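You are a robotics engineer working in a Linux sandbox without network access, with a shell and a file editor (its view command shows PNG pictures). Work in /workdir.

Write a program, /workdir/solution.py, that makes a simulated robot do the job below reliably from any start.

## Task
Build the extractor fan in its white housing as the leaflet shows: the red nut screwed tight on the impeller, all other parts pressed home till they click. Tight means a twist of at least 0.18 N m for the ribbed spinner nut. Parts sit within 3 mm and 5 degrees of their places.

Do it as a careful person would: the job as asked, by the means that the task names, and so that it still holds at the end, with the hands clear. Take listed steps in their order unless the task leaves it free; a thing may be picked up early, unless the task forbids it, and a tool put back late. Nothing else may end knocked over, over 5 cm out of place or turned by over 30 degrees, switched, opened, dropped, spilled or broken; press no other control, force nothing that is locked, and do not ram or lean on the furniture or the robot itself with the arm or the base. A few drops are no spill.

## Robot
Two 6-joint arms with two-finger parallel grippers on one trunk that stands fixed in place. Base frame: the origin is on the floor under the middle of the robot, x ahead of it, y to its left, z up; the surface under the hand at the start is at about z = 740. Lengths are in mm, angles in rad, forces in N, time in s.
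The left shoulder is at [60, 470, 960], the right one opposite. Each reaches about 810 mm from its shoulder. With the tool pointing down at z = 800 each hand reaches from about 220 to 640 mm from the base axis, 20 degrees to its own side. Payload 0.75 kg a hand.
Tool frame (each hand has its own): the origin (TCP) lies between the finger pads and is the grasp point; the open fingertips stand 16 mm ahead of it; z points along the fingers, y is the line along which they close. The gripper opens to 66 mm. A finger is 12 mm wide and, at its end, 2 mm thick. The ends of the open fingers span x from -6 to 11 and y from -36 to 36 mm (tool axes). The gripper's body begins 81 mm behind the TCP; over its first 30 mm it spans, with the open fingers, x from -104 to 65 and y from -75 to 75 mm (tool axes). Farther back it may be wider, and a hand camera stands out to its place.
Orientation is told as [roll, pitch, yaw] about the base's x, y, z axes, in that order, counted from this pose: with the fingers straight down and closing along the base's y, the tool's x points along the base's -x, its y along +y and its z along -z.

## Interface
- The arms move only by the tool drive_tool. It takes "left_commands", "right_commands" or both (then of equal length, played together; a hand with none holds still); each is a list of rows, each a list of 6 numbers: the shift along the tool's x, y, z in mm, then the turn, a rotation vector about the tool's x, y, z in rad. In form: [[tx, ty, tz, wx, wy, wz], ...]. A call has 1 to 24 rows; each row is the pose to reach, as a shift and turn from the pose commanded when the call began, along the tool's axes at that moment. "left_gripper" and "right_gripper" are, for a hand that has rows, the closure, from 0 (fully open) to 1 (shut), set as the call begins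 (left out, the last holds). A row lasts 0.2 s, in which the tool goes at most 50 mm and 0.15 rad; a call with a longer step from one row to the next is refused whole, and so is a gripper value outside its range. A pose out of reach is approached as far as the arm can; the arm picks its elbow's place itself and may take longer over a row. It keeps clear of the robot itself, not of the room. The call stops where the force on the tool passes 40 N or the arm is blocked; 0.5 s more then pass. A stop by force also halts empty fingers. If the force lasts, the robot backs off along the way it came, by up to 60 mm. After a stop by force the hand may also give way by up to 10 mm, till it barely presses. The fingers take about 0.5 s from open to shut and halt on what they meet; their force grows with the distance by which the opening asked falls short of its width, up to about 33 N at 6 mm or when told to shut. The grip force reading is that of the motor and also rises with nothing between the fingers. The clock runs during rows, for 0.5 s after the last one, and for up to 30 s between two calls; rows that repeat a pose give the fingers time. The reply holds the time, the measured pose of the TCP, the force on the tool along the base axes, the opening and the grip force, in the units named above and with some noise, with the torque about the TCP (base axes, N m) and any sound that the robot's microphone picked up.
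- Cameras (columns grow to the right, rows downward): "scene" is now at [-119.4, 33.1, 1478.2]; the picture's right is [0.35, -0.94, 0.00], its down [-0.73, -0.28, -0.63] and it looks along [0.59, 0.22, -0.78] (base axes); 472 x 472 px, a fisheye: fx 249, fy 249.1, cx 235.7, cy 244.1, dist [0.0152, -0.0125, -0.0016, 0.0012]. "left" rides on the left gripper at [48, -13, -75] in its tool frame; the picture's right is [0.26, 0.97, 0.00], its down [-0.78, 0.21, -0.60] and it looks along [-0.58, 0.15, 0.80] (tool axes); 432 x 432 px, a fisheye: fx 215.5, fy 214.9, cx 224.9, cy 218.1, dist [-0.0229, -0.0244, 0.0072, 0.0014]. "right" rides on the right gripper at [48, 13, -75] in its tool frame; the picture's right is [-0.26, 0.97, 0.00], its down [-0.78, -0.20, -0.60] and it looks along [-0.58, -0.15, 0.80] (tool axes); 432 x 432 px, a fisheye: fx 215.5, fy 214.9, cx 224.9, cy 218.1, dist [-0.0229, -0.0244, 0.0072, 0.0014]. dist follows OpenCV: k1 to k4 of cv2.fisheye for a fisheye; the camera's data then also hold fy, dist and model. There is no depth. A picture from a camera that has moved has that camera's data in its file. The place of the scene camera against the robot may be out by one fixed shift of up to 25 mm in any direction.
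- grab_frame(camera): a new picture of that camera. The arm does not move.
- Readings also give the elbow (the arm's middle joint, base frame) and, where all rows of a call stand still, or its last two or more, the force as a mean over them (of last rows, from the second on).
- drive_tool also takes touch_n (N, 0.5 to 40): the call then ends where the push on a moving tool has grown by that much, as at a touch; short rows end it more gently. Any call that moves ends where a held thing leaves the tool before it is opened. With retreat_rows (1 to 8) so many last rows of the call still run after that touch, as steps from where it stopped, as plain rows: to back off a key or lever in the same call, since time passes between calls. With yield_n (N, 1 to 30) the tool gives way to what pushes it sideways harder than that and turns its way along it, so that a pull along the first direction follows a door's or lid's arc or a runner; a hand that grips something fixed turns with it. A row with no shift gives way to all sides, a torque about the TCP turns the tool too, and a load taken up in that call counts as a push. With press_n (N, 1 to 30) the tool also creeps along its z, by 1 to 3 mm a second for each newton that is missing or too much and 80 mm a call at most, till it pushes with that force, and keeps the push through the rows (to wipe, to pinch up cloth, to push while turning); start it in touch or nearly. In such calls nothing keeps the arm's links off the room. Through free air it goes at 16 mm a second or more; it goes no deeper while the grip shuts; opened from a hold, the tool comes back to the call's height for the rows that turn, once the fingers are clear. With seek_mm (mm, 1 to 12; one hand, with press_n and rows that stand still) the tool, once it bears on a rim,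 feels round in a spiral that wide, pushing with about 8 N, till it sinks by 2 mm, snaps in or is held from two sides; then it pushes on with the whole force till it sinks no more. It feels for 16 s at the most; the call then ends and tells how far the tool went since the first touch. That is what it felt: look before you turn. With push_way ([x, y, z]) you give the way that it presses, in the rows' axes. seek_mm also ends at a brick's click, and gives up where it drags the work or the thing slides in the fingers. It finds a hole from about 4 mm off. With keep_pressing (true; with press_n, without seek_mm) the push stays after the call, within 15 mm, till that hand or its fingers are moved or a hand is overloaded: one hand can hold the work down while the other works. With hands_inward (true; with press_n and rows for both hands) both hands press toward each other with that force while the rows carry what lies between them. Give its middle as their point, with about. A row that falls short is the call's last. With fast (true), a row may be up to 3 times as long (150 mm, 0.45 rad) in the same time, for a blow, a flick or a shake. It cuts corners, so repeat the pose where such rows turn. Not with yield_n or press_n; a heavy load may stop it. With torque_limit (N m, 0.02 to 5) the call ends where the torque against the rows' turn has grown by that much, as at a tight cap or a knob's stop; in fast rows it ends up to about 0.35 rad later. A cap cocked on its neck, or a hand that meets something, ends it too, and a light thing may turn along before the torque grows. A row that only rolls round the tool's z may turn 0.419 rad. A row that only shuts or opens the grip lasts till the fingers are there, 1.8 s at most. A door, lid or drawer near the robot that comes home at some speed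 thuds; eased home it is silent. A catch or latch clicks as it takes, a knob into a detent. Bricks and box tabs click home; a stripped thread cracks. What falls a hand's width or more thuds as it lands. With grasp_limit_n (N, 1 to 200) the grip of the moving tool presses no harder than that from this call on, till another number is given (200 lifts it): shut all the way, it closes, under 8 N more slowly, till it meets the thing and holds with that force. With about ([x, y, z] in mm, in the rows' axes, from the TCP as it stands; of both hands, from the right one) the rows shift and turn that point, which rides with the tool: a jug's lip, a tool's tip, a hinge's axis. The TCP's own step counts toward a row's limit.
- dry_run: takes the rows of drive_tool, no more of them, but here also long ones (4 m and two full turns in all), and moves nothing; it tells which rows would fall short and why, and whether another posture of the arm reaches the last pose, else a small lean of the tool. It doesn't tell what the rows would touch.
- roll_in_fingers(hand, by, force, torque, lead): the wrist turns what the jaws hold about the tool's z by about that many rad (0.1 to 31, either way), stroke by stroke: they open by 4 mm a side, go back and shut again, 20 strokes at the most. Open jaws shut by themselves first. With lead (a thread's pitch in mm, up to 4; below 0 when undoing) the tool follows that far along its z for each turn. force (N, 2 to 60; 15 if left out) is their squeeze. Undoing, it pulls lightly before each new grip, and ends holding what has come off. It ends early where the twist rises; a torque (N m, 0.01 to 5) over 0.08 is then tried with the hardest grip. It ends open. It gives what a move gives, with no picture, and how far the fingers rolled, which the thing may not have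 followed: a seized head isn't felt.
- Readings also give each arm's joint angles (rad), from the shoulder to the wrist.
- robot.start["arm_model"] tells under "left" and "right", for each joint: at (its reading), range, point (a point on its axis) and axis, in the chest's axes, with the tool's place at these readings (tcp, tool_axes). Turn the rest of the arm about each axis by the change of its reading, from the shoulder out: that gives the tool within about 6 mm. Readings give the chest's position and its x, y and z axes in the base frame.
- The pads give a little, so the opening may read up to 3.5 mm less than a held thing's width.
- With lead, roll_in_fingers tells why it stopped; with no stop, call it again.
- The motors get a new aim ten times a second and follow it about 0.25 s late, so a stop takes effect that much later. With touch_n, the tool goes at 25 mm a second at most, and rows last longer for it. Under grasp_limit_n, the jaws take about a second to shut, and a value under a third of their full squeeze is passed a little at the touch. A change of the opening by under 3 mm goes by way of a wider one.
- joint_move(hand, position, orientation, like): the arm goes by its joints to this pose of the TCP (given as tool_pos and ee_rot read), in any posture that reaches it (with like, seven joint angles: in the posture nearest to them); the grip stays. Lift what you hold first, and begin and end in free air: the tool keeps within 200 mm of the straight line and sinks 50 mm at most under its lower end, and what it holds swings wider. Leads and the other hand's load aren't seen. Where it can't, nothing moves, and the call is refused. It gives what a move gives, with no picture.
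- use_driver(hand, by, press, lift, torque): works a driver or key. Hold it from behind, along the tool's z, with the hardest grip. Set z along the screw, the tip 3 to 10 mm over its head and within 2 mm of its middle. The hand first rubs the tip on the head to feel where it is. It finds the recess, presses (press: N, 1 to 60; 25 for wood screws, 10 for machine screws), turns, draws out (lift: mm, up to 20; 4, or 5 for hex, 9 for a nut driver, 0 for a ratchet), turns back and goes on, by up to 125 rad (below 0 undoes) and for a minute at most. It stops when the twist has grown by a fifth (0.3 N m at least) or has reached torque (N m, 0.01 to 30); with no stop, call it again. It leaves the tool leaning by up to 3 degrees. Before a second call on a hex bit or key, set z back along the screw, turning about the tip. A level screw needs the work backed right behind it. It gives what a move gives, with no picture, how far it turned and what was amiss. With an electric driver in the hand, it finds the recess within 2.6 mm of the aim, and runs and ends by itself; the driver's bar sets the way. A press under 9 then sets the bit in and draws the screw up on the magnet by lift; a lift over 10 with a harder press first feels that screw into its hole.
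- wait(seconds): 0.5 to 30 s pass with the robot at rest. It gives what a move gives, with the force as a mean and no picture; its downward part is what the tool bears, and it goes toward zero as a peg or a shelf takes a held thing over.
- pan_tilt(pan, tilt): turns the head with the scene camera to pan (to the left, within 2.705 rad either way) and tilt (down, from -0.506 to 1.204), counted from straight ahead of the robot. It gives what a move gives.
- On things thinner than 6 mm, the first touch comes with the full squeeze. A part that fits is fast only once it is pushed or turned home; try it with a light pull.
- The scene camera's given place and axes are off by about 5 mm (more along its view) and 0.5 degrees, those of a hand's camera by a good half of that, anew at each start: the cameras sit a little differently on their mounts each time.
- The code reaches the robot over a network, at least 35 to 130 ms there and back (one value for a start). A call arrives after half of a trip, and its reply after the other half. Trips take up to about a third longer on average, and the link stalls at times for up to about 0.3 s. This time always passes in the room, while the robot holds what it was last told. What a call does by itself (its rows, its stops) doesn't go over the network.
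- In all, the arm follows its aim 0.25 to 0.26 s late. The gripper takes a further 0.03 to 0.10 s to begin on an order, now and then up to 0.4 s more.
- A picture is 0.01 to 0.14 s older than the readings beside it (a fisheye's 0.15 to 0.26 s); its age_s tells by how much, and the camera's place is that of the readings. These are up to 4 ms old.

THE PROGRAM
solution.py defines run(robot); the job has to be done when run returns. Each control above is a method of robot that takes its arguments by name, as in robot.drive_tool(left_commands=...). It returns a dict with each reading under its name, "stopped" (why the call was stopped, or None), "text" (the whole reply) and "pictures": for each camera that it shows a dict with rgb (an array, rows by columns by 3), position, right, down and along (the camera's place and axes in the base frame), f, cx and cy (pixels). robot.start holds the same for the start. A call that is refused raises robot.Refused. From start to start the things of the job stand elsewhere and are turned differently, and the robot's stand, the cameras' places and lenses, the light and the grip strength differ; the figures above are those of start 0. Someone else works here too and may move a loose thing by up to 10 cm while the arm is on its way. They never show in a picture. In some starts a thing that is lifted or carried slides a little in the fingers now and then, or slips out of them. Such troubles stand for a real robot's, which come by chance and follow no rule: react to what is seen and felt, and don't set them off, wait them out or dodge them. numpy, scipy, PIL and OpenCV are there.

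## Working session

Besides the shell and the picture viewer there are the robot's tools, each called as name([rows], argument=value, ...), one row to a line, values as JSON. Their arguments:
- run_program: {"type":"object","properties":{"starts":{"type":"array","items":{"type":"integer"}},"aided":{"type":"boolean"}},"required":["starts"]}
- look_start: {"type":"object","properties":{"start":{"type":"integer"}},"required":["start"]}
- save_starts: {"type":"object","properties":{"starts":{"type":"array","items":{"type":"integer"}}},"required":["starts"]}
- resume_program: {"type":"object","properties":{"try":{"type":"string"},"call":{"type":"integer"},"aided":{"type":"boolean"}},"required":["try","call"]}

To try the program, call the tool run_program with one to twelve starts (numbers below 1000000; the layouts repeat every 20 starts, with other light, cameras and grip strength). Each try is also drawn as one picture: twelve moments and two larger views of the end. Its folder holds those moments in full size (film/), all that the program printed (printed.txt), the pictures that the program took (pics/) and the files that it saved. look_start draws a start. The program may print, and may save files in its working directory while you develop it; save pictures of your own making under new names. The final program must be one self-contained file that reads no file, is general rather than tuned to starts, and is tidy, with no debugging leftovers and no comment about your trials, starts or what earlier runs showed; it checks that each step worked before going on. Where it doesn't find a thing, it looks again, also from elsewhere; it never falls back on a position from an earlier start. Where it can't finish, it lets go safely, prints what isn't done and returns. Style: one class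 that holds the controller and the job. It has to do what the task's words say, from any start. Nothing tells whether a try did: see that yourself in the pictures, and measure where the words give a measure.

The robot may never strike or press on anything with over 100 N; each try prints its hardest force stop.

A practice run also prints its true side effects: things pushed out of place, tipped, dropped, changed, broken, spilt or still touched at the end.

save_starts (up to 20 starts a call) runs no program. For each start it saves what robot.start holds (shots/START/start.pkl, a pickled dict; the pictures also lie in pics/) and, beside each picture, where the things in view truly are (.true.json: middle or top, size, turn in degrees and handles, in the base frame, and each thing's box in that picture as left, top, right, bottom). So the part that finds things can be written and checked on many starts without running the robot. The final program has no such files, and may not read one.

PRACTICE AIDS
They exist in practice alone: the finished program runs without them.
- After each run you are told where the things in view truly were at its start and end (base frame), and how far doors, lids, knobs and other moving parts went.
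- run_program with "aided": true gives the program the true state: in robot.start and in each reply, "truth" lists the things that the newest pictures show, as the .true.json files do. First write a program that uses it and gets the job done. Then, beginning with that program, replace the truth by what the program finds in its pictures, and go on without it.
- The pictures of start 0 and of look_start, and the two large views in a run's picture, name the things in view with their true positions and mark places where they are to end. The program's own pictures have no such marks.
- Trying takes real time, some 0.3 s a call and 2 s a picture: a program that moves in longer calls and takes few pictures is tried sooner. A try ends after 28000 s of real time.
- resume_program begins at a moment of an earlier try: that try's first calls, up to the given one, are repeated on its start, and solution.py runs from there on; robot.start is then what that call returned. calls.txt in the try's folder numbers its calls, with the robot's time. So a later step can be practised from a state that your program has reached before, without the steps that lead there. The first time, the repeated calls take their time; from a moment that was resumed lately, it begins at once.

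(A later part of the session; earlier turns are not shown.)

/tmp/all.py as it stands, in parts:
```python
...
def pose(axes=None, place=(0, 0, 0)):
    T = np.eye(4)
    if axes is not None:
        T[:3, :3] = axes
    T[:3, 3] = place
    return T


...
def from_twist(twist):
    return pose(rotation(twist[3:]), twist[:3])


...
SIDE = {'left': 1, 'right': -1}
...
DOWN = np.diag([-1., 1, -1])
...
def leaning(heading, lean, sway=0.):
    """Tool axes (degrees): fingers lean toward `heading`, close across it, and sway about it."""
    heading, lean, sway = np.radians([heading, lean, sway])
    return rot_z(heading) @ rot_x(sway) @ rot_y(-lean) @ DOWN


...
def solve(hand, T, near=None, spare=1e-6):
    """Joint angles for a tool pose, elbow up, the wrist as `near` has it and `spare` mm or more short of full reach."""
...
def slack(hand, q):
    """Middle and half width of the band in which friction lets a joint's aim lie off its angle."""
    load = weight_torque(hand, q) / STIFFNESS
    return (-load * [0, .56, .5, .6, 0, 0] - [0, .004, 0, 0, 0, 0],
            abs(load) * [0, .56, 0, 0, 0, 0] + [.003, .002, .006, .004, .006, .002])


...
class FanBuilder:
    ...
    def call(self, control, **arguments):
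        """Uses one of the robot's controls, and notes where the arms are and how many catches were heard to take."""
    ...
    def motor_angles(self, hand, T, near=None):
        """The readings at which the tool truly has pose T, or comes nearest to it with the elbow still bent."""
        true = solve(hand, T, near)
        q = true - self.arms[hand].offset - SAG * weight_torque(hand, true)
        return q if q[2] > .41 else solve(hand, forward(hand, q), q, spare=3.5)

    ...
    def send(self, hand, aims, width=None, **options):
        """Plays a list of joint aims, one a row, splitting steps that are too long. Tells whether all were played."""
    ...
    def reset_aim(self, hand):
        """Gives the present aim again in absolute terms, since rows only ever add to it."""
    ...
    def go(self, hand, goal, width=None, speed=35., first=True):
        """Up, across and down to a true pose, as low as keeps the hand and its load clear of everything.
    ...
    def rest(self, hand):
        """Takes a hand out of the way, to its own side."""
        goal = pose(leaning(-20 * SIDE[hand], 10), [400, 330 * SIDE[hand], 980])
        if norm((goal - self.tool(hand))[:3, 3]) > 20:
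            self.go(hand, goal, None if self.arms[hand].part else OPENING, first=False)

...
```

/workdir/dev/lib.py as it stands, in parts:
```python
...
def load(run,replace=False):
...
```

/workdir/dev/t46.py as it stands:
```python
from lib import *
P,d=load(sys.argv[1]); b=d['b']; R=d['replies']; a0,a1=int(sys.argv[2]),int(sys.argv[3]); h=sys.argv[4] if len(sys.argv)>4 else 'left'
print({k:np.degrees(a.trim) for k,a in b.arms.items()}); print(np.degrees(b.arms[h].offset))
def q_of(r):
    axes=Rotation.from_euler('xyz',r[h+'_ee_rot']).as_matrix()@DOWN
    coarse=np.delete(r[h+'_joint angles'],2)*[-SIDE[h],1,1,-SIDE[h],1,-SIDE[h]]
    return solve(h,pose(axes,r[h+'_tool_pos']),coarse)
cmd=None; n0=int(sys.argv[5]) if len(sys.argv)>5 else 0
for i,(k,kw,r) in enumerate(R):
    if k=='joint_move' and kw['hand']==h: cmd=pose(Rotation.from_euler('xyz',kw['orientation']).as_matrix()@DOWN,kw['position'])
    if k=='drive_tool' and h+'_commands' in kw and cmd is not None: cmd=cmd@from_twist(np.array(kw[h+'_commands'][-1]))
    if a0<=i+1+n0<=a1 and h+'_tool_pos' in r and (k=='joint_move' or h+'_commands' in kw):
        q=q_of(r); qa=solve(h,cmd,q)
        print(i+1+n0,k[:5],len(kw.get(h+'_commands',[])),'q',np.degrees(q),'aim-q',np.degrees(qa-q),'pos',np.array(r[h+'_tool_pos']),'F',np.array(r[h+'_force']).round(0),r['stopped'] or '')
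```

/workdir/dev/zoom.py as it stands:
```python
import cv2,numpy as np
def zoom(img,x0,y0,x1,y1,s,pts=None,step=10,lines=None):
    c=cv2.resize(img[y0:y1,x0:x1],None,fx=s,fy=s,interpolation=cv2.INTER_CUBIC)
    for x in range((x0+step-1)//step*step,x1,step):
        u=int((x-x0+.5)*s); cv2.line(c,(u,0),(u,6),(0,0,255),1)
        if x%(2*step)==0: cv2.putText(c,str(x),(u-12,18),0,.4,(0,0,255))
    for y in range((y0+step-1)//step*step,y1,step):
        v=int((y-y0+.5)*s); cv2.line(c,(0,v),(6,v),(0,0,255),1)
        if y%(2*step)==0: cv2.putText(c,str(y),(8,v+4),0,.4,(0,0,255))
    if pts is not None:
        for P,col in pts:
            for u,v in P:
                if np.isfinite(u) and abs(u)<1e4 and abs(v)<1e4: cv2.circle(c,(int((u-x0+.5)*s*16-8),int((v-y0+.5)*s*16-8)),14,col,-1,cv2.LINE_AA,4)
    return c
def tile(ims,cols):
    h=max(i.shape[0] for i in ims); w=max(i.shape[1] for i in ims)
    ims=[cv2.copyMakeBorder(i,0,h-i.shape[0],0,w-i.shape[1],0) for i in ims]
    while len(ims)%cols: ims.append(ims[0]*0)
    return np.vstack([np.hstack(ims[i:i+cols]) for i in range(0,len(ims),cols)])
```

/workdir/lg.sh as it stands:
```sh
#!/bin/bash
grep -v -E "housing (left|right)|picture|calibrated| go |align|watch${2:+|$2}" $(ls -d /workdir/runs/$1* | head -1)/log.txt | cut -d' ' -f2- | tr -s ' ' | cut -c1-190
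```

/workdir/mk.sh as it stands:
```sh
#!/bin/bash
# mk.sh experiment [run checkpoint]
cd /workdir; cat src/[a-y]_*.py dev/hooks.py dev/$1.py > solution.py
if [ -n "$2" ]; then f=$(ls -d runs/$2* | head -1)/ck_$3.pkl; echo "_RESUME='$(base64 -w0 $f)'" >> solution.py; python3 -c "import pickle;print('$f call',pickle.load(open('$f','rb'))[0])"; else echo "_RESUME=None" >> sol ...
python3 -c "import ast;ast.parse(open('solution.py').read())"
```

```bash
cd /workdir/dev && sed -i 's/^cmd=None; n0/cmd=None; n0/' t46.py && python3 - <<'EOF'
import sys; sys.argv=['x']
from lib import *
P,d=load('052'); R=d['replies']; h='left'
def q_of(r):
    axes=Rotation.from_euler('xyz',r[h+'_ee_rot']).as_matrix()@DOWN
    coarse=np.delete(r[h+'_joint angles'],2)*[-SIDE[h],1,1,-SIDE[h],1,-SIDE[h]]
    return solve(h,pose(axes,r[h+'_tool_pos']),coarse)
cmd=None; last=None
for i,(k,kw,r) in enumerate(R):
    if k=='joint_move' and kw['hand']==h: cmd=pose(Rotation.from_euler('xyz',kw['orientation']).as_matrix()@DOWN,kw['position'])
    if k=='drive_tool' and h+'_commands' in kw and cmd is not None: cmd=cmd@from_twist(np.array(kw[h+'_commands'][-1]))
    if cmd is None or h+'_tool_pos' not in r: continue
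    q=q_of(r); qa=solve(h,cmd,q)
    if last is not None and (i<36 or 76<i<96): print(i+769,k[:5],len(kw.get(h+'_commands',[])),'d_aim',np.degrees(qa-last[1])[1:].round(1),'dq',np.degrees(q-last[0])[1:].round(1),'aim-q',np.degrees(qa-q)[1:].round(1),'F',np.array(r[h+'_force']).round(0))
    last=q,qa
print(R[20][1]); print(R[20][2]['text'])
EOF
```

```text
787 drive 3 d_aim [-4.  -1.2  0.9  1.  -1.8] dq [-3.1  0.8  0.5  0.1 -1. ] aim-q [-2.9 -1.3 -0.1  0.4 -0.4] F [ 4. -2. -5.]
788 drive 2 d_aim [ 4.   0.4 -1.  -0.8  1.9] dq [ 1.4 -0.3 -0.4 -0.3  1.6] aim-q [-0.3 -0.7 -0.6 -0.  -0.1] F [-0.  0.  3.]
789 drive 2 d_aim [-3.8 -0.6  1.   0.9 -2. ] dq [-1.2  0.4  0.2  0.1 -1.3] aim-q [-2.9 -1.6  0.2  0.7 -0.8] F [ 9. -4. -5.]
790 drive 2 d_aim [ 3.9  0.4 -1.  -0.5  1.9] dq [ 1.3  0.  -0.5 -0.3  2.1] aim-q [-0.2 -1.3 -0.2  0.5 -1.1] F [ 3. -1.  3.]
791 drive 2 d_aim [-3.8 -0.7  1.1  0.7 -2. ] dq [-0.4 -1.   0.6  0.9 -2.4] aim-q [-3.7 -0.9  0.2  0.3 -0.6] F [ 0. -1. -6.]
792 drive 3 d_aim [ 3.9  1.7 -1.  -1.4  1.9] dq [ 1.1  0.8 -0.4 -0.8  1.5] aim-q [-0.8  0.  -0.4 -0.4 -0.3] F [ 1. -0.  3.]
793 drive 3 d_aim [-3.9 -1.8  1.1  1.4 -2. ] dq [-1.8 -0.4  0.7  0.6 -1.8] aim-q [-3.  -1.4  0.1  0.5 -0.5] F [ 2. -1. -6.]
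794 drive 2 d_aim [ 3.9  0.4 -1.1 -1.4  1.9] dq [ 1.8 -1.2 -0.2 -0.3  0.8] aim-q [-1.   0.2 -0.9 -0.6  0.6] F [-18.   8.   3.]
795 drive 2 d_aim [-3.7  0.8  1.1  1.5 -2. ] dq [-0.4 -0.4  0.9  1.  -2.2] aim-q [-4.3  1.4 -0.6 -0.1  0.7] F [-1.  0. -6.]
796 drive 2 d_aim [ 3.6  0.7 -1.2 -1.5  2. ] dq [ 1.6 -0.8 -0.6 -0.3  1. ] aim-q [-2.2  2.9 -1.2 -1.2  1.7] F [-19.   8.   3.]
797 drive 2 d_aim [-3.8 -0.4  0.5  0.5 -1.9] dq [-2.5  2.5 -0.6 -0.5  0.3] aim-q [-3.5  0.  -0.2 -0.2 -0.5] F [12. -5. -5.]
798 drive 2 d_aim [ 3.6 -0.9 -0.2 -0.5  2. ] dq [ 0.8 -0.5 -0.1 -0.7  1.6] aim-q [-0.7 -0.4 -0.3 -0.1 -0.1] F [-8.  5.  2.]
799 drive 2 d_aim [-3.6 -0.4  0.8  1.4 -2.1] dq [-0.5 -0.9  0.8  1.3 -2.5] aim-q [-3.8  0.1 -0.3  0.   0.2] F [ 0. -0. -5.]
800 drive 3 d_aim [ 3.7  1.7 -1.  -1.3  2. ] dq [ 0.6  1.5 -0.8 -1.2  2.3] aim-q [-0.8  0.3 -0.5 -0.1 -0.1] F [ 3. -2.  4.]
801 drive 3 d_aim [-3.7 -1.6  1.   1.2 -1.9] dq [-1.1 -0.5  0.5  1.  -1.6] aim-q [-3.4 -0.7  0.   0.1 -0.4] F [ 1. -2. -5.]
802 drive 3 d_aim [ 3.7  1.5 -1.  -1.1  1.8] dq [ 0.6  1.4 -0.6 -0.9  1.8] aim-q [-0.3 -0.6 -0.4 -0.1 -0.4] F [ 3. -2.  4.]
803 drive 13 d_aim [-26.   57.6   3.7  15.8  46. ] dq [-24.2  57.1   3.5  15.4  45.2] aim-q [-2.1 -0.1 -0.2  0.3  0.4] F [10.  1. -7.]
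804 drive 13 d_aim [ 26.2 -58.7  -3.7 -15.7 -46.4] dq [ 24.  -56.8  -3.5 -16.  -45.3] aim-q [ 0.  -1.9 -0.3  0.5 -0.8] F [-19.   8.   2.]
846 drive 2 d_aim [-3.7  1.2  0.9  1.2 -1.8] dq [-0.8  0.6  0.8  1.2 -2. ] aim-q [-3.2 -0.2 -0.   0.1 -0.3] F [15. -7. -5.]
847 drive 2 d_aim [ 3.5  0.4 -0.9 -1.3  1.9] dq [-0.1  2.3 -0.9 -1.7  2.6] aim-q [ 0.4 -2.1 -0.1  0.4 -0.9] F [ 6. -1.  3.]
848 drive 3 d_aim [-3.6 -2.   0.9  1.2 -1.9] dq [-1.2 -1.1  0.4  0.8 -1.5] aim-q [-2.  -3.   0.4  0.8 -1.3] F [ 1. -0. -5.]
849 drive 2 d_aim [ 3.7  0.4 -0.9 -1.1  1.8] dq [ 0.8  0.2 -0.4 -0.7  1.4] aim-q [ 0.9 -2.9 -0.1  0.5 -1. ] F [-10.   4.   3.]
850 drive 2 d_aim [-0.8 -0.7  1.   1.1 -1.9] dq [ 0.3 -1.8  0.7  1.2 -2. ] aim-q [-0.2 -1.8  0.2  0.5 -0.9] F [-18.   7.   2.]
851 drive 2 d_aim [ 0.9  2.1 -0.9 -1.   1.8] dq [ 1.2  0.2 -0.3 -0.3  0.5] aim-q [-0.5  0.2 -0.4 -0.3  0.3] F [-9.  5.  2.]
852 drive 3 d_aim [-3.7 -2.1  0.9  1.  -1.9] dq [-1.2 -0.5  0.5  0.3 -1.2] aim-q [-3.  -1.5  0.1  0.4 -0.4] F [-1. -0. -5.]
853 drive 3 d_aim [ 3.6  2.2 -1.  -1.1  2. ] dq [ 0.4  1.9 -0.7 -0.5  1.9] aim-q [ 0.2 -1.1 -0.2 -0.2 -0.3] F [ 4. -1.  2.]
854 drive 3 d_aim [-3.6 -2.1  1.   1.1 -1.9] dq [-0.4 -2.8  1.1  0.6 -2.6] aim-q [-3.1 -0.5 -0.4  0.3  0.4] F [-0.  0. -5.]
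855 drive 3 d_aim [ 3.7  2.  -1.  -1.2  1.9] dq [ 0.3  2.4 -0.8 -0.8  2.2] aim-q [ 0.3 -0.9 -0.6 -0.   0. ] F [ 4. -2.  3.]
856 drive 3 d_aim [-3.8 -1.9  0.8  1.1 -1.7] dq [-1.2 -0.6  0.3  0.3 -1.1] aim-q [-2.2 -2.2 -0.1  0.8 -0.5] F [-1. -0. -6.]
857 drive 2 d_aim [ 3.8  0.4 -0.9 -1.1  1.8] dq [ 0.3  1.5 -1.3 -1.1  2.7] aim-q [ 1.3 -3.3  0.3  0.8 -1.5] F [2. 0. 3.]
858 drive 2 d_aim [-0.8 -0.7  0.9  1.2 -1.8] dq [ 0.  -0.1  0.4  0.9 -1.4] aim-q [ 0.6 -3.8  0.7  1.1 -1.8] F [-16.   5.   0.]
859 drive 2 d_aim [ 1.   0.4 -0.5 -1.   1.7] dq [ 1.7 -2.3  0.7  0.4 -0.4] aim-q [-0.1 -1.1 -0.4 -0.3  0.2] F [-19.   7.   3.]
860 drive 2 d_aim [-4.   1.1  0.5  1.2 -1.8] dq [-1.3  0.5  0.3  0.2 -1.9] aim-q [-2.8 -0.5 -0.2  0.6  0.3] F [17. -6. -5.]
861 drive 2 d_aim [ 3.9  0.5 -0.8 -1.3  1.9] dq [ 0.2  1.9 -0.9 -1.3  2.6] aim-q [ 0.9 -2.  -0.   0.6 -0.4] F [ 2. -2.  3.]
862 drive 3 d_aim [-3.9 -2.   0.8  1.3 -1.8] dq [ 0.1 -2.9  1.   1.6 -1.9] aim-q [-3.1 -1.  -0.3  0.2 -0.3] F [ 1. -1. -6.]
863 drive 3 d_aim [ 4.   1.8 -0.7 -1.1  1.7] dq [ 0.3  3.3 -1.2 -1.5  2.8] aim-q [ 0.6 -2.5  0.2  0.6 -1.4] F [-3.  2.  3.]
864 drive 3 d_aim [-4.1 -1.7  0.7  1.  -1.7] dq [-1.  -2.1  1.   0.9 -2.6] aim-q [-2.5 -2.1 -0.1  0.8 -0.4] F [ 0. -1. -5.]
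{'left_commands': [[-38.419582423708334, 6.615196085619004, -22.77960902781672, -0.02293076805458113, -0.010455674078532961, 0.03415845242460781], [-38.419582423708334, 6.615196085619004, -22.77960902781672, -0.02293076805458113, -0.010455674078532961, 0.03415845242460781]]}
time: 1142.3
left_tool_pos: [601.6, 64.3, 904.7]
left_ee_rot: [0.162, -1.091, -1.759]
left_force: [9.2, -4.4, -4.8]
left_moment: [-0.09, -0.12, 0.27]
left_grip_width: 66.0
left_finger_force: 0.1
left_joint angles: [0.398, 1.087, 0.0, 0.654, 1.126, 1.147, -1.634]
left_elbow: [330.2, 355.9, 1047.1]
right_tool_pos: [621.0, -7.2, 909.6]
right_ee_rot: [0.098, -0.966, 0.576]
right_force: [4.9, 3.3, -2.7]
right_moment: [0.06, -0.02, 0.04]
right_grip_width: 0.0
right_finger_force: 23.5
right_joint angles: [0.688, 0.902, 0.0, 0.925, 0.017, 0.346, 0.047]
right_elbow: [270.0, -297.2, 1099.0]
left joints allow a turn about the tool's z of: [1.396, -4.712]
chest position: [0.0, 0.0, 959.9]
chest axes: [[1.0, 0.0, 0.0], [0.0, 1.0, 0.0], [0.0, 0.0, 1.0]]
head pan, tilt: [-0.22, 1.147]
```

```bash
cd /workdir && cat > dev/e22.py <<'EOF'
def experiment(b):
    h='left'; arm=b.arms[h]
    def jm(aim):
        arm.aim=aim; b.reset_aim(h)
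    axes=leaning(-90,62); goal=pose(axes,[602,60,890])
    b.go(h,goal); q0=b.motor_angles(h,goal); a0=q0+slack(h,q0)[0]
    up=np.radians([0,-2.2,-1,0,0,0])
    def cycle(tag,f,n=8):
        acc=[]; t=b.reply['time']
        for k in range(n):
            for s in (1,-1):
                f(a0+s*up); acc.append(np.degrees(arm.aim-arm.q))
        A=np.array(acc); b.note(tag,'%.1f'%((b.reply['time']-t)/2/n),A[::2,2].round(1),A[1::2,2].round(1),'w6sd %.2f'%A[:,5].std())
    cycle('jm',jm)
    cycle('drive1',lambda a:b.send(h,[a,a]))
    cycle('jm',jm,3)
    cycle('drive6',lambda a:b.send(h,[a]*8))
    cycle('jm',jm,3)
    cycle('slow',lambda a:b.send(h,list(np.linspace(arm.aim,a,9)[1:])))
    acc=[]
    for k in range(6): b.send(h,[arm.aim]*2); acc.append(np.degrees(arm.aim-arm.q)[2])
    b.note('still',np.array(acc)); acc=[]
    for k in range(6): b.call('wait',seconds=3); acc.append(np.degrees(arm.aim-arm.q)[2])
    b.note('wait',np.array(acc)); acc=[]
    for k in range(12): b.send(h,[arm.aim+np.radians([.02*(-1)**k,0,0,0,0,0])]*2); acc.append(np.degrees(arm.aim-arm.q)[2])
    b.note('tiny',np.array(acc)); acc=[]
    for k in range(6): b.reset_aim(h); acc.append(np.degrees(arm.aim-arm.q)[2])
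    b.note('resets',np.array(acc)); acc=[]
EOF
./mk.sh e22 050_start28 first
```

```text
runs/050_start28/ck_first.pkl call 768
```

resume_program(try="050_start28", call=768, aided=true)

```text
start 28: the program ran to its end; ended at 1288 s after 107 calls; force stops 0; side effects: wf cover is still touched; picture: runs/053_start28/film.png
truly, at the start (base frame, mm): fan impeller middle [555.0, 232.0, 753.0], turned -86.0 degrees; fan motor middle [451.0, 178.0, 776.0], turned -79.0 degrees; ribbed spinner nut middle [491.0, -397.0, 748.0], turned -116.0 degrees; capacitor middle [434.0, -290.0, 752.0], turned -112.0 degrees; timer module middle [590.0, -433.0, 752.0], turned -109.0 degrees; switch module middle [775.0, -362.0, 752.0], turned -121.0 degrees; fan cover middle [575.0, -225.0, 761.0], turned -74.0 degrees; grille slat middle [549.0, 373.0, 760.0], turned -91.0 degrees; grille slat middle [577.0, 372.0, 760.0], turned -91.0 degrees; grille slat middle [605.0, 371.0, 760.0], turned -91.0 degrees; grille slat middle [633.0, 371.0, 760.0], turned -91.0 degrees; grille slat middle [661.0, 370.0, 760.0], turned -91.0 degrees
truly, at the end (base frame, mm): fan impeller middle [580.0, 2.0, 801.0], turned -70.0 degrees; ribbed spinner nut middle [580.0, 0.0, 822.0], turned -99.0 degrees; capacitor middle [579.0, 72.0, 819.0], turned 2.0 degrees; fan cover middle [580.0, 0.0, 827.0], turned -90.0 degrees; grille slat middle [618.0, 0.0, 846.0], turned -90.0 degrees; grille slat middle [577.0, 372.0, 760.0], turned -91.0 degrees; grille slat middle [605.0, 371.0, 760.0], turned -91.0 degrees; grille slat middle [633.0, 371.0, 760.0], turned -91.0 degrees; grille slat middle [661.0, 370.0, 760.0], turned -91.0 degrees; leaflet middle [859.0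, -100.0, 873.0], turned -79.0 degrees; slat stand middle [605.0, 371.0, 748.0], turned -91.0 degrees
```

```bash
cd /workdir; ./lg.sh 053
```

```text
c785 jm 0.9 [-0.3 0. -0.1 -0.3 -0.7 -1.4 -1.3 -0.3] [0.3 0.4 0.2 0.7 0.3 0.5 0.1 0.1] w6sd 0.14
c801 drive1 1.2 [-1.1 0.3 -1.9 -0.1 0.6 -2.1 -0.2 -1.6] [ 0.4 1. -1.1 1.4 -0.6 -0.1 -0.7 0.7] w6sd 0.54
c807 jm 0.9 [ 0.2 -0.6 -0.8] [ 0.9 0.4 -0.1] w6sd 0.23
c823 drive6 2.4 [-1.3 -3.1 -1.7 -1.2 0.2 -0.3 -2.8 -0.8] [-1.2 -2.1 -1.5 -1.1 1.5 -1.6 -0.7 -1.5] w6sd 0.57
c829 jm 0.9 [-0.6 -0. -1. ] [-0.4 -0.2 0.2] w6sd 0.17
c845 slow 2.3 [ 0.4 -0. -0.7 0.6 -1.6 -0.9 0.2 -0.9] [-1.2 -0.6 0.5 -0.9 -1.1 -0.5 1.3 -0.2] w6sd 0.45
c851 still [-0.4 -0.61 -0.39 -0.46 -0.49 -0.41]
c857 wait [-0.33 -0.14 -0.66 -0.15 -0.38 -0.56]
c869 tiny [-0.6 -0.52 -0.55 -0.6 -0.6 -0.6 -0.57 -0.29 -0.29 -0.41 -0.41 -0.41]
c875 resets [-0.41 -0.34 -0.06 -0.06 -0.37 -0.37]
```

View /workdir/runs/053_start28/film.png

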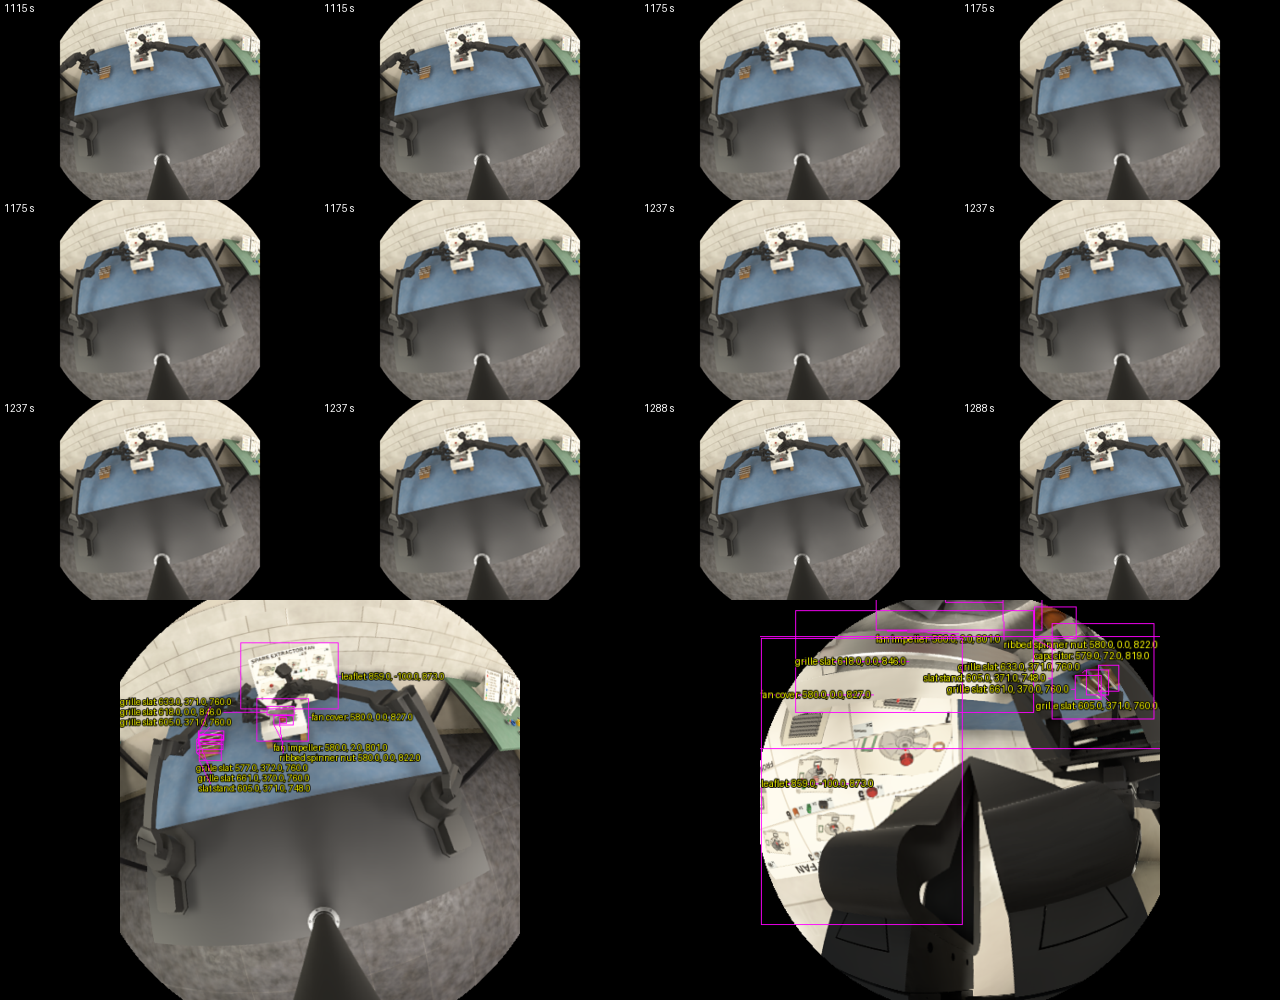

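```bash
cd /workdir/dev && python3 - <<'EOF'
import sys; sys.argv=['x']
from lib import *
P,d=load('053'); R=d['replies']; h='left'
D=[]
for i,(k,kw,r) in enumerate(R):
    axes=Rotation.from_euler('xyz',r[h+'_ee_rot']).as_matrix()@DOWN
    coarse=np.delete(r[h+'_joint angles'],2)*[-SIDE[h],1,1,-SIDE[h],1,-SIDE[h]]
    q=solve(h,pose(axes,r[h+'_tool_pos']),coarse); D.append(np.degrees(q-coarse))
    if i>76: print(i,k,np.degrees(coarse),np.degrees(q)[2].round(2),r[h+'_tool_pos'],r[h+'_force'])
D=np.array(D); print(D.mean(0),D.std(0)); print(R[5][2]['text'][:200])
EOF
```

```text
77 drive_tool [-22.8   64.92  37.87 -64.57  65.6   94.08] 37.98 [598.2, 65.7, 873.3] [-3.7, 0.7, 1.6]
78 drive_tool [-22.8   64.92  37.87 -64.57  65.6   94.08] 38.19 [598.1, 65.7, 873.0] [-3.8, 1.1, 3.2]
79 drive_tool [-22.8   64.92  37.87 -64.57  65.6   94.08] 37.97 [598.0, 65.7, 872.6] [-4.3, 2.2, 2.5]
80 drive_tool [-22.8   64.92  37.87 -64.57  65.6   94.08] 38.04 [597.9, 65.8, 872.3] [-4.1, 1.8, 2.7]
81 drive_tool [-22.8   64.97  37.87 -64.57  65.72  94.08] 38.07 [597.9, 66.0, 871.9] [-5.1, 1.7, 3.0]
82 drive_tool [-22.8   64.97  37.87 -64.57  65.72  94.08] 37.99 [597.8, 66.0, 871.6] [-3.8, 2.6, 1.9]
83 wait [-22.8   64.97  37.87 -64.57  65.72  94.08] 37.91 [597.6, 65.9, 870.9] [-4.3, 1.5, 2.7]
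84 wait [-22.8   65.09  37.99 -64.57  65.72  94.08] 37.72 [597.5, 65.8, 870.0] [-4.2, 1.0, 2.1]
85 wait [-22.8   65.2   37.99 -64.57  65.72  94.08] 38.24 [597.2, 66.0, 869.3] [-4.3, 0.9, 1.5]
86 wait [-22.8   65.2   37.99 -64.69  65.72  94.02] 37.73 [597.2, 65.9, 868.8] [-4.8, 1.3, 1.9]
87 wait [-22.8   65.32  37.99 -64.69  65.72  94.02] 37.96 [597.1, 66.0, 868.3] [-3.6, 1.2, 1.3]
88 wait [-22.8   65.32  37.99 -64.69  65.78  94.02] 38.14 [596.9, 66.2, 867.8] [-3.6, 1.5, 2.4]
89 drive_tool [-22.8   65.32  37.99 -64.69  65.72  94.08] 38.17 [596.8, 66.2, 867.5] [4.4, -2.4, 0.6]
90 drive_tool [-22.8   65.32  38.1  -64.69  65.72  94.08] 38.1 [596.7, 66.2, 867.4] [4.6, -1.1, 2.0]
91 drive_tool [-22.8   65.32  38.1  -64.69  65.72  94.08] 38.13 [596.7, 66.2, 867.4] [3.8, -2.1, 2.2]
92 drive_tool [-22.8   65.32  38.1  -64.8   65.72  94.08] 38.18 [596.6, 66.2, 867.4] [3.3, -1.9, 2.6]
93 drive_tool [-22.8   65.32  38.1  -64.8   65.72  94.08] 38.18 [596.6, 66.2, 867.4] [2.4, -1.8, 2.0]
94 drive_tool [-22.8   65.32  38.1  -64.8   65.72  94.08] 38.18 [596.6, 66.2, 867.4] [3.2, -0.8, 1.6]
95 drive_tool [-22.8   65.32  37.99 -64.8   65.78  94.02] 38.15 [596.7, 66.1, 867.5] [-13.4, 5.2, 2.3]
96 drive_tool [-22.8   65.37  37.99 -64.8   65.78  93.91] 37.87 [596.8, 66.0, 867.5] [-12.2, 5.7, 1.9]
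97 drive_tool [-22.8   65.37  37.87 -64.8   65.78  93.91] 37.87 [596.8, 66.0, 867.5] [-11.0, 4.7, 2.1]
98 drive_tool [-22.8   65.37  37.87 -64.8   65.78  93.91] 37.99 [596.9, 66.0, 867.6] [-10.2, 4.0, 1.9]
99 drive_tool [-22.8   65.37  37.87 -64.8   65.78  93.91] 37.99 [596.9, 66.0, 867.6] [-9.6, 4.1, 0.9]
100 drive_tool [-22.8   65.37  37.87 -64.8   65.78  93.91] 37.99 [596.9, 66.0, 867.6] [-8.4, 3.3, 1.0]
101 joint_move [-22.8   65.37  37.82 -64.8   65.78  93.91] 37.99 [596.9, 66.0, 867.5] [-8.2, 3.2, 1.9]
102 joint_move [-22.8   65.37  37.82 -64.8   65.78  93.91] 37.91 [597.0, 66.0, 867.5] [-8.3, 2.9, 1.2]
103 joint_move [-22.8   65.37  37.82 -64.8   65.78  93.91] 37.64 [597.0, 66.0, 867.5] [-8.3, 3.5, 1.3]
104 joint_move [-22.8   65.37  37.82 -64.69  65.78  93.91] 37.64 [597.0, 66.0, 867.4] [-7.2, 2.2, 1.6]
105 joint_move [-22.8   65.49  37.82 -64.69  65.78  93.91] 37.95 [597.0, 66.0, 867.4] [-8.3, 2.8, 1.1]
106 joint_move [-22.8   65.49  37.82 -64.69  65.78  93.91] 37.95 [597.0, 66.0, 867.4] [-5.8, 2.2, 1.8]
[ 0.02  0.    0.01 -0.07  0.   -0.01] [0.03 0.1  0.19 0.07 0.09 0.09]
time: 1124.7
left_tool_pos: [603.3, 63.4, 900.7]
left_ee_rot: [0.178, -1.093, -1.782]
left_force: [1.9, 0.7, -4.2]
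left_moment: [0.15, 0.08, -0.13]
left_grip_width: 66.0
left_finger_force: 0.1
left_jo
```

```bash
cd /workdir && cat > dev/e22.py <<'EOF'
def experiment(b):
    h='left'; arm=b.arms[h]
    el=lambda:np.degrees(b.reply['left_joint angles'][3])
    axes=leaning(-90,62); goal=pose(axes,[602,60,930])
    b.go(h,goal); q0=b.motor_angles(h,goal); a0=q0+slack(h,q0)[0]
    def cycle(tag,d,n=6,rows=2):
        arm.aim=a0.copy(); b.reset_aim(h); acc=[]; F=[]
        for k in range(n):
            for s in (1,0):
                b.send(h,[a0+s*np.radians(d)]*rows); acc.append(np.degrees(arm.aim[2])-el()); F.append(b.reply['left_force'][0])
        b.note(tag,d,np.array(acc).round(1),np.array(F).astype(int))
    for d in (.05,.15,.4,1,3): cycle('waist',[d,0,0,0,0,0])
    for d in (.4,1,3): cycle('shoulder',[0,-d,0,0,0,0])
    for d in (1,3): cycle('roll',[0,0,0,0,0,d])
    b.rest(h)
EOF
./mk.sh e22 050_start28 first
```

```text
runs/050_start28/ck_first.pkl call 768
```

resume_program(try="050_start28", call=768, aided=true)

```text
start 28: the program ran to its end; ended at 1258 s after 132 calls; force stops 0; side effects: none; picture: runs/054_start28/film.png
truly, at the start (base frame, mm): fan impeller middle [555.0, 232.0, 753.0], turned -86.0 degrees; fan motor middle [451.0, 178.0, 776.0], turned -79.0 degrees; ribbed spinner nut middle [491.0, -397.0, 748.0], turned -116.0 degrees; capacitor middle [434.0, -290.0, 752.0], turned -112.0 degrees; timer module middle [590.0, -433.0, 752.0], turned -109.0 degrees; switch module middle [775.0, -362.0, 752.0], turned -121.0 degrees; fan cover middle [575.0, -225.0, 761.0], turned -74.0 degrees; grille slat middle [549.0, 373.0, 760.0], turned -91.0 degrees; grille slat middle [577.0, 372.0, 760.0], turned -91.0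 degrees; grille slat middle [605.0, 371.0, 760.0], turned -91.0 degrees; grille slat middle [633.0, 371.0, 760.0], turned -91.0 degrees; grille slat middle [661.0, 370.0, 760.0], turned -91.0 degrees
truly, at the end (base frame, mm): fan impeller middle [580.0, 2.0, 801.0], turned -70.0 degrees; ribbed spinner nut middle [580.0, 0.0, 822.0], turned -99.0 degrees; capacitor middle [579.0, 72.0, 819.0], turned 2.0 degrees; fan cover middle [580.0, 0.0, 827.0], turned -90.0 degrees; grille slat middle [618.0, 0.0, 846.0], turned -90.0 degrees; grille slat middle [577.0, 372.0, 760.0], turned -91.0 degrees; grille slat middle [605.0, 371.0, 760.0], turned -91.0 degrees; grille slat middle [633.0, 371.0, 760.0], turned -91.0 degrees; grille slat middle [661.0, 370.0, 760.0], turned -91.0 degrees; leaflet middle [859.0, -100.0, 873.0], turned -79.0 degrees; slat stand middle [605.0, 371.0, 748.0], turned -91.0 degrees
```

```bash
cd /workdir && ./lg.sh 054
```

```text
c782 waist [0.05, 0, 0, 0, 0, 0] [ 0.6 0.5 0.5 0.5 0.1 -0.3 -0.3 0.2 0.1 0. 0. -0.1] [ 14 11 11 10 13 16 8 -11 14 13 11 14]
c795 waist [0.15, 0, 0, 0, 0, 0] [0.8 0.7 0.5 0.4 0.5 0.3 0.4 0.1 0.1 0.1 0.7 0.6] [-13 4 12 9 -3 11 -2 13 5 -2 -14 6]
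c808 waist [0.4, 0, 0, 0, 0, 0] [ 0.5 0.5 0.4 -0.2 0.1 -0.5 -0.3 -1.3 -1.8 -2.1 -1.8 -1.7] [ 6 3 10 13 -11 15 -6 17 15 -5 3 19]
c821 waist [1, 0, 0, 0, 0, 0] [ 0.7 0.6 0.7 0.7 0.3 -0.3 -0.2 0.6 0.9 1. -0.3 -1.3] [ 10 -5 4 -14 11 15 13 -14 4 -10 14 16]
c834 waist [3, 0, 0, 0, 0, 0] [-1. -1.1 0.2 0.7 1.6 0.8 -0.8 -1.8 -0.8 -1.3 -0.8 -0.8] [ 0 -4 -13 -14 -12 -2 18 0 15 17 -9 -9]
c847 shoulder [0, -0.4, 0, 0, 0, 0] [-0.2 -0.4 -0.4 -0.4 -0.5 -0.5 -0.9 -1.1 -1.3 -0.9 -1. -1.3] [ 0 7 3 -11 14 -6 15 6 16 -11 11 3]
c860 shoulder [0, -1, 0, 0, 0, 0] [-1. 0. 0.2 -0.4 0. -0.1 0.2 0.9 0.4 -0.1 -1.2 -1.1] [ 4 -14 -8 11 15 0 -8 -11 15 4 21 4]
c873 shoulder [0, -3, 0, 0, 0, 0] [-3.4 -3.9 -3.9 -2.6 -1.7 -1.5 -1. -0.9 -0.5 -0.6 -0.4 -0.1] [ 23 1 3 -19 2 -13 0 -10 -1 -11 0 -17]
c886 roll [0, 0, 0, 0, 0, 1] [-0.2 -0.5 -0.4 -0.1 -0.2 -0.4 -0.4 -0.4 -0.5 -0.5 -0.5 -0.6] [ -5 8 -10 -10 -6 7 -11 -1 8 -1 -6 2]
c899 roll [0, 0, 0, 0, 0, 3] [-0.3 0.6 -0.3 -0.4 -0.4 0.5 -0.1 -0.8 -0.8 -0.5 -0.6 -0.5] [ -6 -20 7 3 -9 -20 8 9 5 -15 4 -4]
```

```bash
cd /workdir && grep -n -B8 -A10 "impeller slipped" runs/050_start31/log.txt | grep -v picture | cut -c1-200 | cut -d' ' -f2-; echo; grep -B4 -A8 "left the tool" runs/050_start31/log.txt | grep -v picture | cut -c1-200; echo; grep -h -E "measure cover|gripped cover|truth cover" runs/050*/log.txt | cut -c1-200; grep -l -E "slipped|left the tool" runs/*/log.txt
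```

```text
c134 near impeller 0.75 260 0.02 T[614.3 178.5 741.7  -0.   -0.   12.5]
c137 near impeller 0.65 272 0.26 T[614.1 178.6 742.3  -0.   -0.   12.5]
c140 near impeller 0.59 273 0.61 T[613.9 179.1 743.   -0.   -0.   12.7]
c142 settled left 2 [ 0.98 -0.22 -0.15 -0.15 -0.31  0.01]
c144 gripped impeller 23.70
c144 go left 21.93 6.71 T[580.2   2.3 878.5  50.  130.4 -19.1]
c145 Setback the impeller slipped out of the fingers
c145 go left 48.50 0.00 T[615.6 177.8 846.2  56.7 128.1 -21.8]
  truth impeller 623 169 753 y-122 t0
c148 near impeller 0.74 257 6.50 T[617.3 175.5 744.4  -0.   -0.   -1.4]
c149 go left 51.17 0.00 T[566.4 191.7 882.7  63.9 163.3  -2.8]
c152 go left 44.80 0.00 T[567.4 160.9 882.7  11.8 174.6  -0.5]
c155 spot impeller 0.94 0.26 120 T[625.8 163.3 740.4  -0.   -0.   41.4]
c155 go left 27.79 0.00 T[625.8 163.2 846.6  45.9 131.6 -17.6]

1165.7 c785 near stand 0.57 295 0.66 T[452.8 333.5 742.4  -0.    0.   -3.1]
1170.2 c789 settled left 4 [ 0.95  0.37  0.26  0.01 -0.16 -0.18]
1172.6 c791 gripped second slat 4.10 T[426.5 373.4 778.7  91.9  87.4 -55.4]
   c793 !! stopped in row 1 (left hand): the held thing left the tool; the commanded pose is now the measured one
1176.3 c794 go left 19.61 0.00 T[426.9 373.9 858.5  92.1  87.3 -55.4]
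   truth slat 424 334 760 y-93 t0; slat 452 329 760 y-93 t0; slat 480 328 760 y-93 t0; slat 508 326 760 y-93 t0
1179.8 c798 near stand 0.80 419 0.07 T[451.7 333.1 742.   -0.    0.   -3. ]
1182.6 c801 near stand 0.59 446 0.22 T[451.7 333.5 742.2  -0.    0.   -3. ]
1185.2 c804 near stand 0.44 233 0.67 T[451.8 333.5 742.2  -0.    0.   -3. ]

961.5 c640 gripped cover 35.40
   truth cover 582 -1 855 y-89 t0
980.5 c652 measure cover 0.44 160 [-0.17  0.74  0.2   0.79 -0.35  0.58] T[ 0.6  0.8 29.9  1.  -0.7  1.1] [57, 62, 46, 54, 71, 55]
   truth cover 580 -1 853 y-89 t0
993.3 c664 measure cover 0.54 202 [-0.51  0.99  0.56  0.28 -0.01  0.34] T[-1.4  0.6 27.5  0.5 -0.2  0.8] [109, 111, 100, 108, 116, 105]
   truth cover 580 0 827 y-90 t0
1026.6 c672 gripped cover 35.50
   truth cover 582 -1 854 y-90 t1
1045.4 c684 measure cover 0.54 185 [ 2.31  0.21 -1.07  0.56 -0.5   0.04] T[ 2.1  0.2 28.3  1.  -0.4  0.1] [100, 105, 99, 101, 100, 97]
   truth cover 580 0 827 y-90 t0
   truth cover 579 1 827 y-90 t0; slat 617 1 848 y-90 t6
   truth cover 580 1 827 y-90 t0; slat 618 0 847 y-90 t0
1021.2 c691 gripped cover 35.50
   truth cover 579 -2 856 y-90 t0
   truth cover 579 -2 856 y-90 t1
1035.8 c702 measure cover 0.51 180 [ 0.36 -0.6  -0.55  0.19 -0.02 -0.12] T[-1.2 -1.9 29.8 -0.1  0.4  0.1] [91, 97, 13, 18, 14, 50]
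   truth cover 580 0 827 y-90 t0
979.4 c650 gripped cover 35.70
   truth cover 580 -1 855 y-89 t1
995.6 c663 measure cover 0.59 209 [ 1.78 -0.27  0.64  0.33 -0.54  0.54] T[ 0.  -1.5 28.9 -0.8  0.3  1. ] [124, 118, 120, 23, 29, 95]
   truth cover 580 0 827 y-90 t0
886.7 c626 gripped cover 35.60
   truth cover 581 -2 853 y-90 t0
904.4 c637 measure cover 0.44 162 [-0.32 -0.43  0.62  0.48  0.36 -0.13] T[-0.9 -1.1 27.1  0.   0.5 -0.2] [70, 64, 68, 70, 57, 68]
   truth cover 581 -1 855 y-90 t0
   truth cover 581 -1 856 y-90 t0
915.0 c647 measure cover 0.48 181 [ 0.39 -0.35  0.95  0.16  0.06  0.08] T[-0.1  0.3 29.9  0.1  0.3 -0. ] [86, 95, 101, 85, 58, 79]
   truth cover 580 0 827 y-90 t0
   truth cover 581 0 827 y-90 t0; slat 581 0 847 y-90 t0; slat 600 0 846 y-90 t0; slat 619 0 846 y-90 t0
939.4 c607 gripped cover 35.60
   truth cover 584 -2 853 y-88 t1
960.4 c620 measure cover 0.62 202 [ 3.61 -0.26  0.1   0.44 -0.41  1.13] T[ 3.2 -1.7 27.  -0.2  0.1  1.6] [124, 130, 112, 62, 10, 107]
   truth cover 580 0 827 y-90 t0
runs/022_start0/log.txt
runs/037_start12/log.txt
runs/037_start14/log.txt
runs/038_start14/log.txt
runs/044_start5/log.txt
runs/045_start14/log.txt
runs/048_start6/log.txt
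runs/050_start31/log.txt
```

```bash
cd /workdir && for f in $(grep -l -E "slipped|left the tool" runs/*/log.txt); do echo "== $f"; grep -B2 -A6 -E "slipped|left the tool" $f | grep -E "slipped|left the tool|truth|gripped|measure| go " | cut -c1-170 | head -7; done; cd dev; python3 - <<'EOF'
import sys; sys.argv=['x']
from lib import *
P,d=load('050_start31'); R=d['replies']
for i in list(range(142,146))+list(range(789,795)):
    k,kw,r=R[i]; print(i+1,k,len(kw.get('left_commands',[])),r['time'],r['left_tool_pos'],r['left_grip_width'],r['stopped'])
EOF
```

```text
== runs/022_start0/log.txt
   c691 !! stopped in row 2 (right hand): the held thing left the tool; the commanded pose is now the measured one
978.1 c691 stopped stopped in row 2 (right hand): the held thing left the tool; the commanded pose is now the measured one
   truth impeller 582 1 801 y-152 t0; motor 580 0 786 y-117 t0; nut 580 0 822 y-165 t0
   truth impeller 581 1 801 y-151 t0
== runs/037_start12/log.txt
   c315 !! stopped in row 11 (right hand): the held thing left the tool; the commanded pose is now the measured one
   truth impeller 580 -1 802 y86 t0; motor 580 0 787 y131 t0; nut 580 0 829 y-57 t0
438.1 c320 measure nut 0.41 31 [ 2.05  0.68  0.23 -0.06  0.15 -0.  ] T[ 2.1  0.7 15.  -0.1  0.1 -0. ] [12]
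   c327 !! stopped in row 5 (right hand): the held thing left the tool; the commanded pose is now the measured one
   c342 !! stopped in row 13 (right hand): the held thing left the tool; the commanded pose is now the measured one
   c350 !! stopped in row 4 (right hand): the held thing left the tool; the commanded pose is now the measured one
   truth impeller 580 1 802 y-96 t0; motor 580 0 787 y-51 t0; nut 580 0 829 y102 t0
== runs/037_start14/log.txt
   c586 !! stopped in row 2 (right hand): the held thing left the tool; the commanded pose is now the measured one
   c587 !! stopped in row 1 (right hand): the held thing left the tool; the commanded pose is now the measured one
   c588 !! stopped in row 7 (right hand): the torque grew by the amount asked; the commanded pose is now the measured one
   c599 !! stopped in row 6 (right hand): the torque grew by the amount asked; the commanded pose is now the measured one
== runs/038_start14/log.txt
270.6 c224 gripped 25.20 [ 0.96  2.16 -2.16]
   c225 !! stopped in row 6 (right hand): the held thing left the tool; the commanded pose is now the measured one
   truth nut 580 0 830 y-106 t0
276.6 c230 gripped 25.20 [ 1.41  3.61 -1.26]
285.6 c236 gripped 24.90 [1.22 4.02 1.1 ]
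   c237 !! stopped in row 6 (right hand): the held thing left the tool; the commanded pose is now the measured one
   truth impeller 580 2 802 y-89 t0; motor 580 0 787 y-106 t0; nut 580 0 830 y-146 t0
== runs/044_start5/log.txt
922.4 c644 gripped 23.00 [3.93 3.44 5.47]
   c645 !! stopped in row 7 (right hand): the held thing left the tool; the commanded pose is now the measured one
   truth impeller 580 0 801 y126 t0; motor 580 0 786 y156 t0; nut 580 0 822 y-149 t0
928.8 c649 measure impeller 0.48 193 [-0.21 -0.74 -1.09 -0.37 -0.11 39.86] T[  -0.1    0.8  -18.1   -0.2    0.4 -113. ] [25, 20, 15, 16, 91, 91]
== runs/045_start14/log.txt
   c476 !! stopped in row 12 (right hand): the held thing left the tool; the commanded pose is now the measured one
   truth impeller 580 -1 801 y102 t0; motor 580 0 786 y58 t0; nut 580 0 822 y33 t0
727.6 c479 go right 24.39 16.23 T[585.7  -5.7 859.  -88.3 106.2  39.3]
   truth impeller 580 -1 801 y96 t0; motor 580 0 786 y54 t0; nut 580 0 822 y25 t0
== runs/048_start6/log.txt
1757.3 c1280 Setback the fifth slat slipped out of the fingers
== runs/050_start31/log.txt
196.8 c144 gripped impeller 23.70
196.8 c144 go left 21.93 6.71 T[580.2   2.3 878.5  50.  130.4 -19.1]
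198.9 c145 Setback the impeller slipped out of the fingers
198.9 c145 go left 48.50 0.00 T[615.6 177.8 846.2  56.7 128.1 -21.8]
   truth impeller 623 169 753 y-122 t0
203.4 c149 go left 51.17 0.00 T[566.4 191.7 882.7  63.9 163.3  -2.8]
1172.6 c791 gripped second slat 4.10 T[426.5 373.4 778.7  91.9  87.4 -55.4]
143 drive_tool 1 195.4 [615.5, 182.2, 778.7] 36.6 None
144 drive_tool 3 196.8 [615.7, 181.8, 779.4] 23.7 None
145 drive_tool 6 198.9 [617.6, 180.0, 887.6] 0.0 None
146 drive_tool 4 200.5 [618.9, 180.1, 846.6] 65.9 None
790 drive_tool 1 1171.0 [430.8, 374.9, 778.6] 21.8 None
791 drive_tool 4 1172.6 [431.4, 374.8, 779.0] 4.1 None
792 drive_tool 5 1174.2 [430.8, 375.5, 809.4] 0.0 None
793 drive_tool 2 1174.9 [430.7, 375.5, 809.4] 0.0 stopped in row 1 (left hand): the held thing left the tool; the commanded pose is now the measured one
794 drive_tool 3 1176.3 [430.7, 375.4, 809.4] 21.8 None
795 drive_tool 4 1178.0 [429.0, 374.6, 858.4] 65.9 None
```

```bash
cd /workdir && grep -B12 -A5 "slipped" runs/048_start6/log.txt | grep -v -E "picture|align"| cut -c1-170; cd dev; cat > t50.py <<'EOF'
from lib import *
for run in sys.argv[1].split(','):
    P,d=load(run); b=d['b']
    L=[l for l in open(glob.glob(f'/workdir/runs/{run}*')[0]+'/log.txt')]
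    print(run)
    for l in L:
        if 'measure' in l and 'slat' not in l and 'nut' not in l: print('  ',' '.join(l.split()[1:])[:75])
EOF
python3 t50.py 050_start31,050_start32,050_start35
```

```text
1736.9 c1258 go left 20.45 15.00 T[547.1   0.4 896.5 101.9 103.2 -38.9]
1739.8 c1261 watch right 200 75 45
1739.8 c1261 go right 22.10 0.00 T[507.5 -93.4 911.7 -85.4 111.3  35.4]
1743.9 c1265 settled left 2 [ 1.06 -0.71  1.82 -0.28 -0.35 -0.19]
   truth slat 541 -1 869 y-90 t5
1747.1 c1270 measure fifth slat 0.62 121 [-0.17 -2.14  0.55 -6.9  -0.17 -0.27] T[-40.   -1.6  53.   -6.7   0.2  -0. ] [46, 75, 38, 19, 34, 26, 34, 56]
1756.3 c1279 settled left 8 [ 2.37 -1.38  5.79  0.37  0.41 -0.38]
   c1280 !! heard: pop
1757.3 c1280 Setback the fifth slat slipped out of the fingers
run:1710 experiment:1720 build:1662 fit_all:1635 fit_part:1613 fetch_slat:1581 plan_slat:1559 Error IndexError('tuple index out of range')
050_start31
   c112 measure motor 0.70 232 [ 1.31 -2. -3.01 -0.24 0.13 0. ] T[ 1.1 -0.3 1.
   c213 measure impeller 0.42 231 [ 0.41 -2.71 0.78 -1.31 0.91 0.73] T[ 1.6 -2
   !! stopped in row 8 (right hand): the torque grew by the amount asked; the 
   !! heard: pop | stopped in row 6 (right hand): the torque grew by the amoun
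   c528 measure capacitor 0.64 28 [-0.38 -1.91 1.86 -5.3 1.09 0.06] T[-0.5 70.
   c591 measure timer 0.56 43 [ 1.3 -0.41 -0.55 -0.32 -0.2 -1.08] T[ -0.3 -72.
   c640 measure switch 0.48 45 [ 0.05 0.28 -0.22 0.83 0.8 -0.1 ] T[-69.9 -0.7 
   c684 measure cover 0.54 185 [ 2.31 0.21 -1.07 0.56 -0.5 0.04] T[ 2.1 0.2 28
   !! stopped in row 1 (left hand): the held thing left the tool; the commande
050_start32
   c111 measure motor 0.57 185 [ 0.26 -0.29 2.07 -0.4 -0.43 -0. ] T[-1.3 0.4 4
   c158 measure impeller 0.39 205 [ 0.75 -0.92 1.54 -0.29 -0.05 0.66] T[ 0.6 0
   !! heard: pop | stopped in row 7 (right hand): the torque grew by the amoun
   !! heard: pop | stopped in row 6 (right hand): the torque grew by the amoun
   c571 measure capacitor 0.56 24 [-0.39 -0.48 1.51 -2.02 5.41 0.06] T[ -0.9 7
   c616 measure timer 0.67 46 [ 1.45 -0.25 1.46 -0.35 -3.47 0.65] T[ -0.4 -72.
   c663 measure switch 0.56 45 [ 1.04 -0.13 -0.24 -0.46 0.33 -0.23] T[-72.4 1.
   c702 measure cover 0.51 180 [ 0.36 -0.6 -0.55 0.19 -0.02 -0.12] T[-1.2 -1.9
050_start35
   c122 measure motor 0.64 218 [ 0.19 -1.66 0.84 -0.18 0.13 -0. ] T[-1.6 0.2 4
   c159 measure impeller 0.48 281 [ 0.55 -1.28 0.13 -0.97 -0.58 -3.73] T[ 0.7 
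   !! heard: pop | stopped in row 5 (right hand): the torque grew by the amoun
   !! stopped in row 12 (right hand): the torque grew by the amount asked; the
   c529 measure capacitor 0.62 35 [-0.13 -0.22 0.11 -0.51 -0.51 0. ] T[ 1. 72.
   c573 measure timer 0.71 53 [ 0.62 -0.94 -0.33 0.24 4.32 0.72] T[ 1.4 -72.9 
   c616 measure switch 0.49 47 [ 0.9 -0.57 0.2 -0.13 0.49 0.12] T[-69.6 -0.6 2
   c663 measure cover 0.59 209 [ 1.78 -0.27 0.64 0.33 -0.54 0.54] T[ 0. -1.5 2
```

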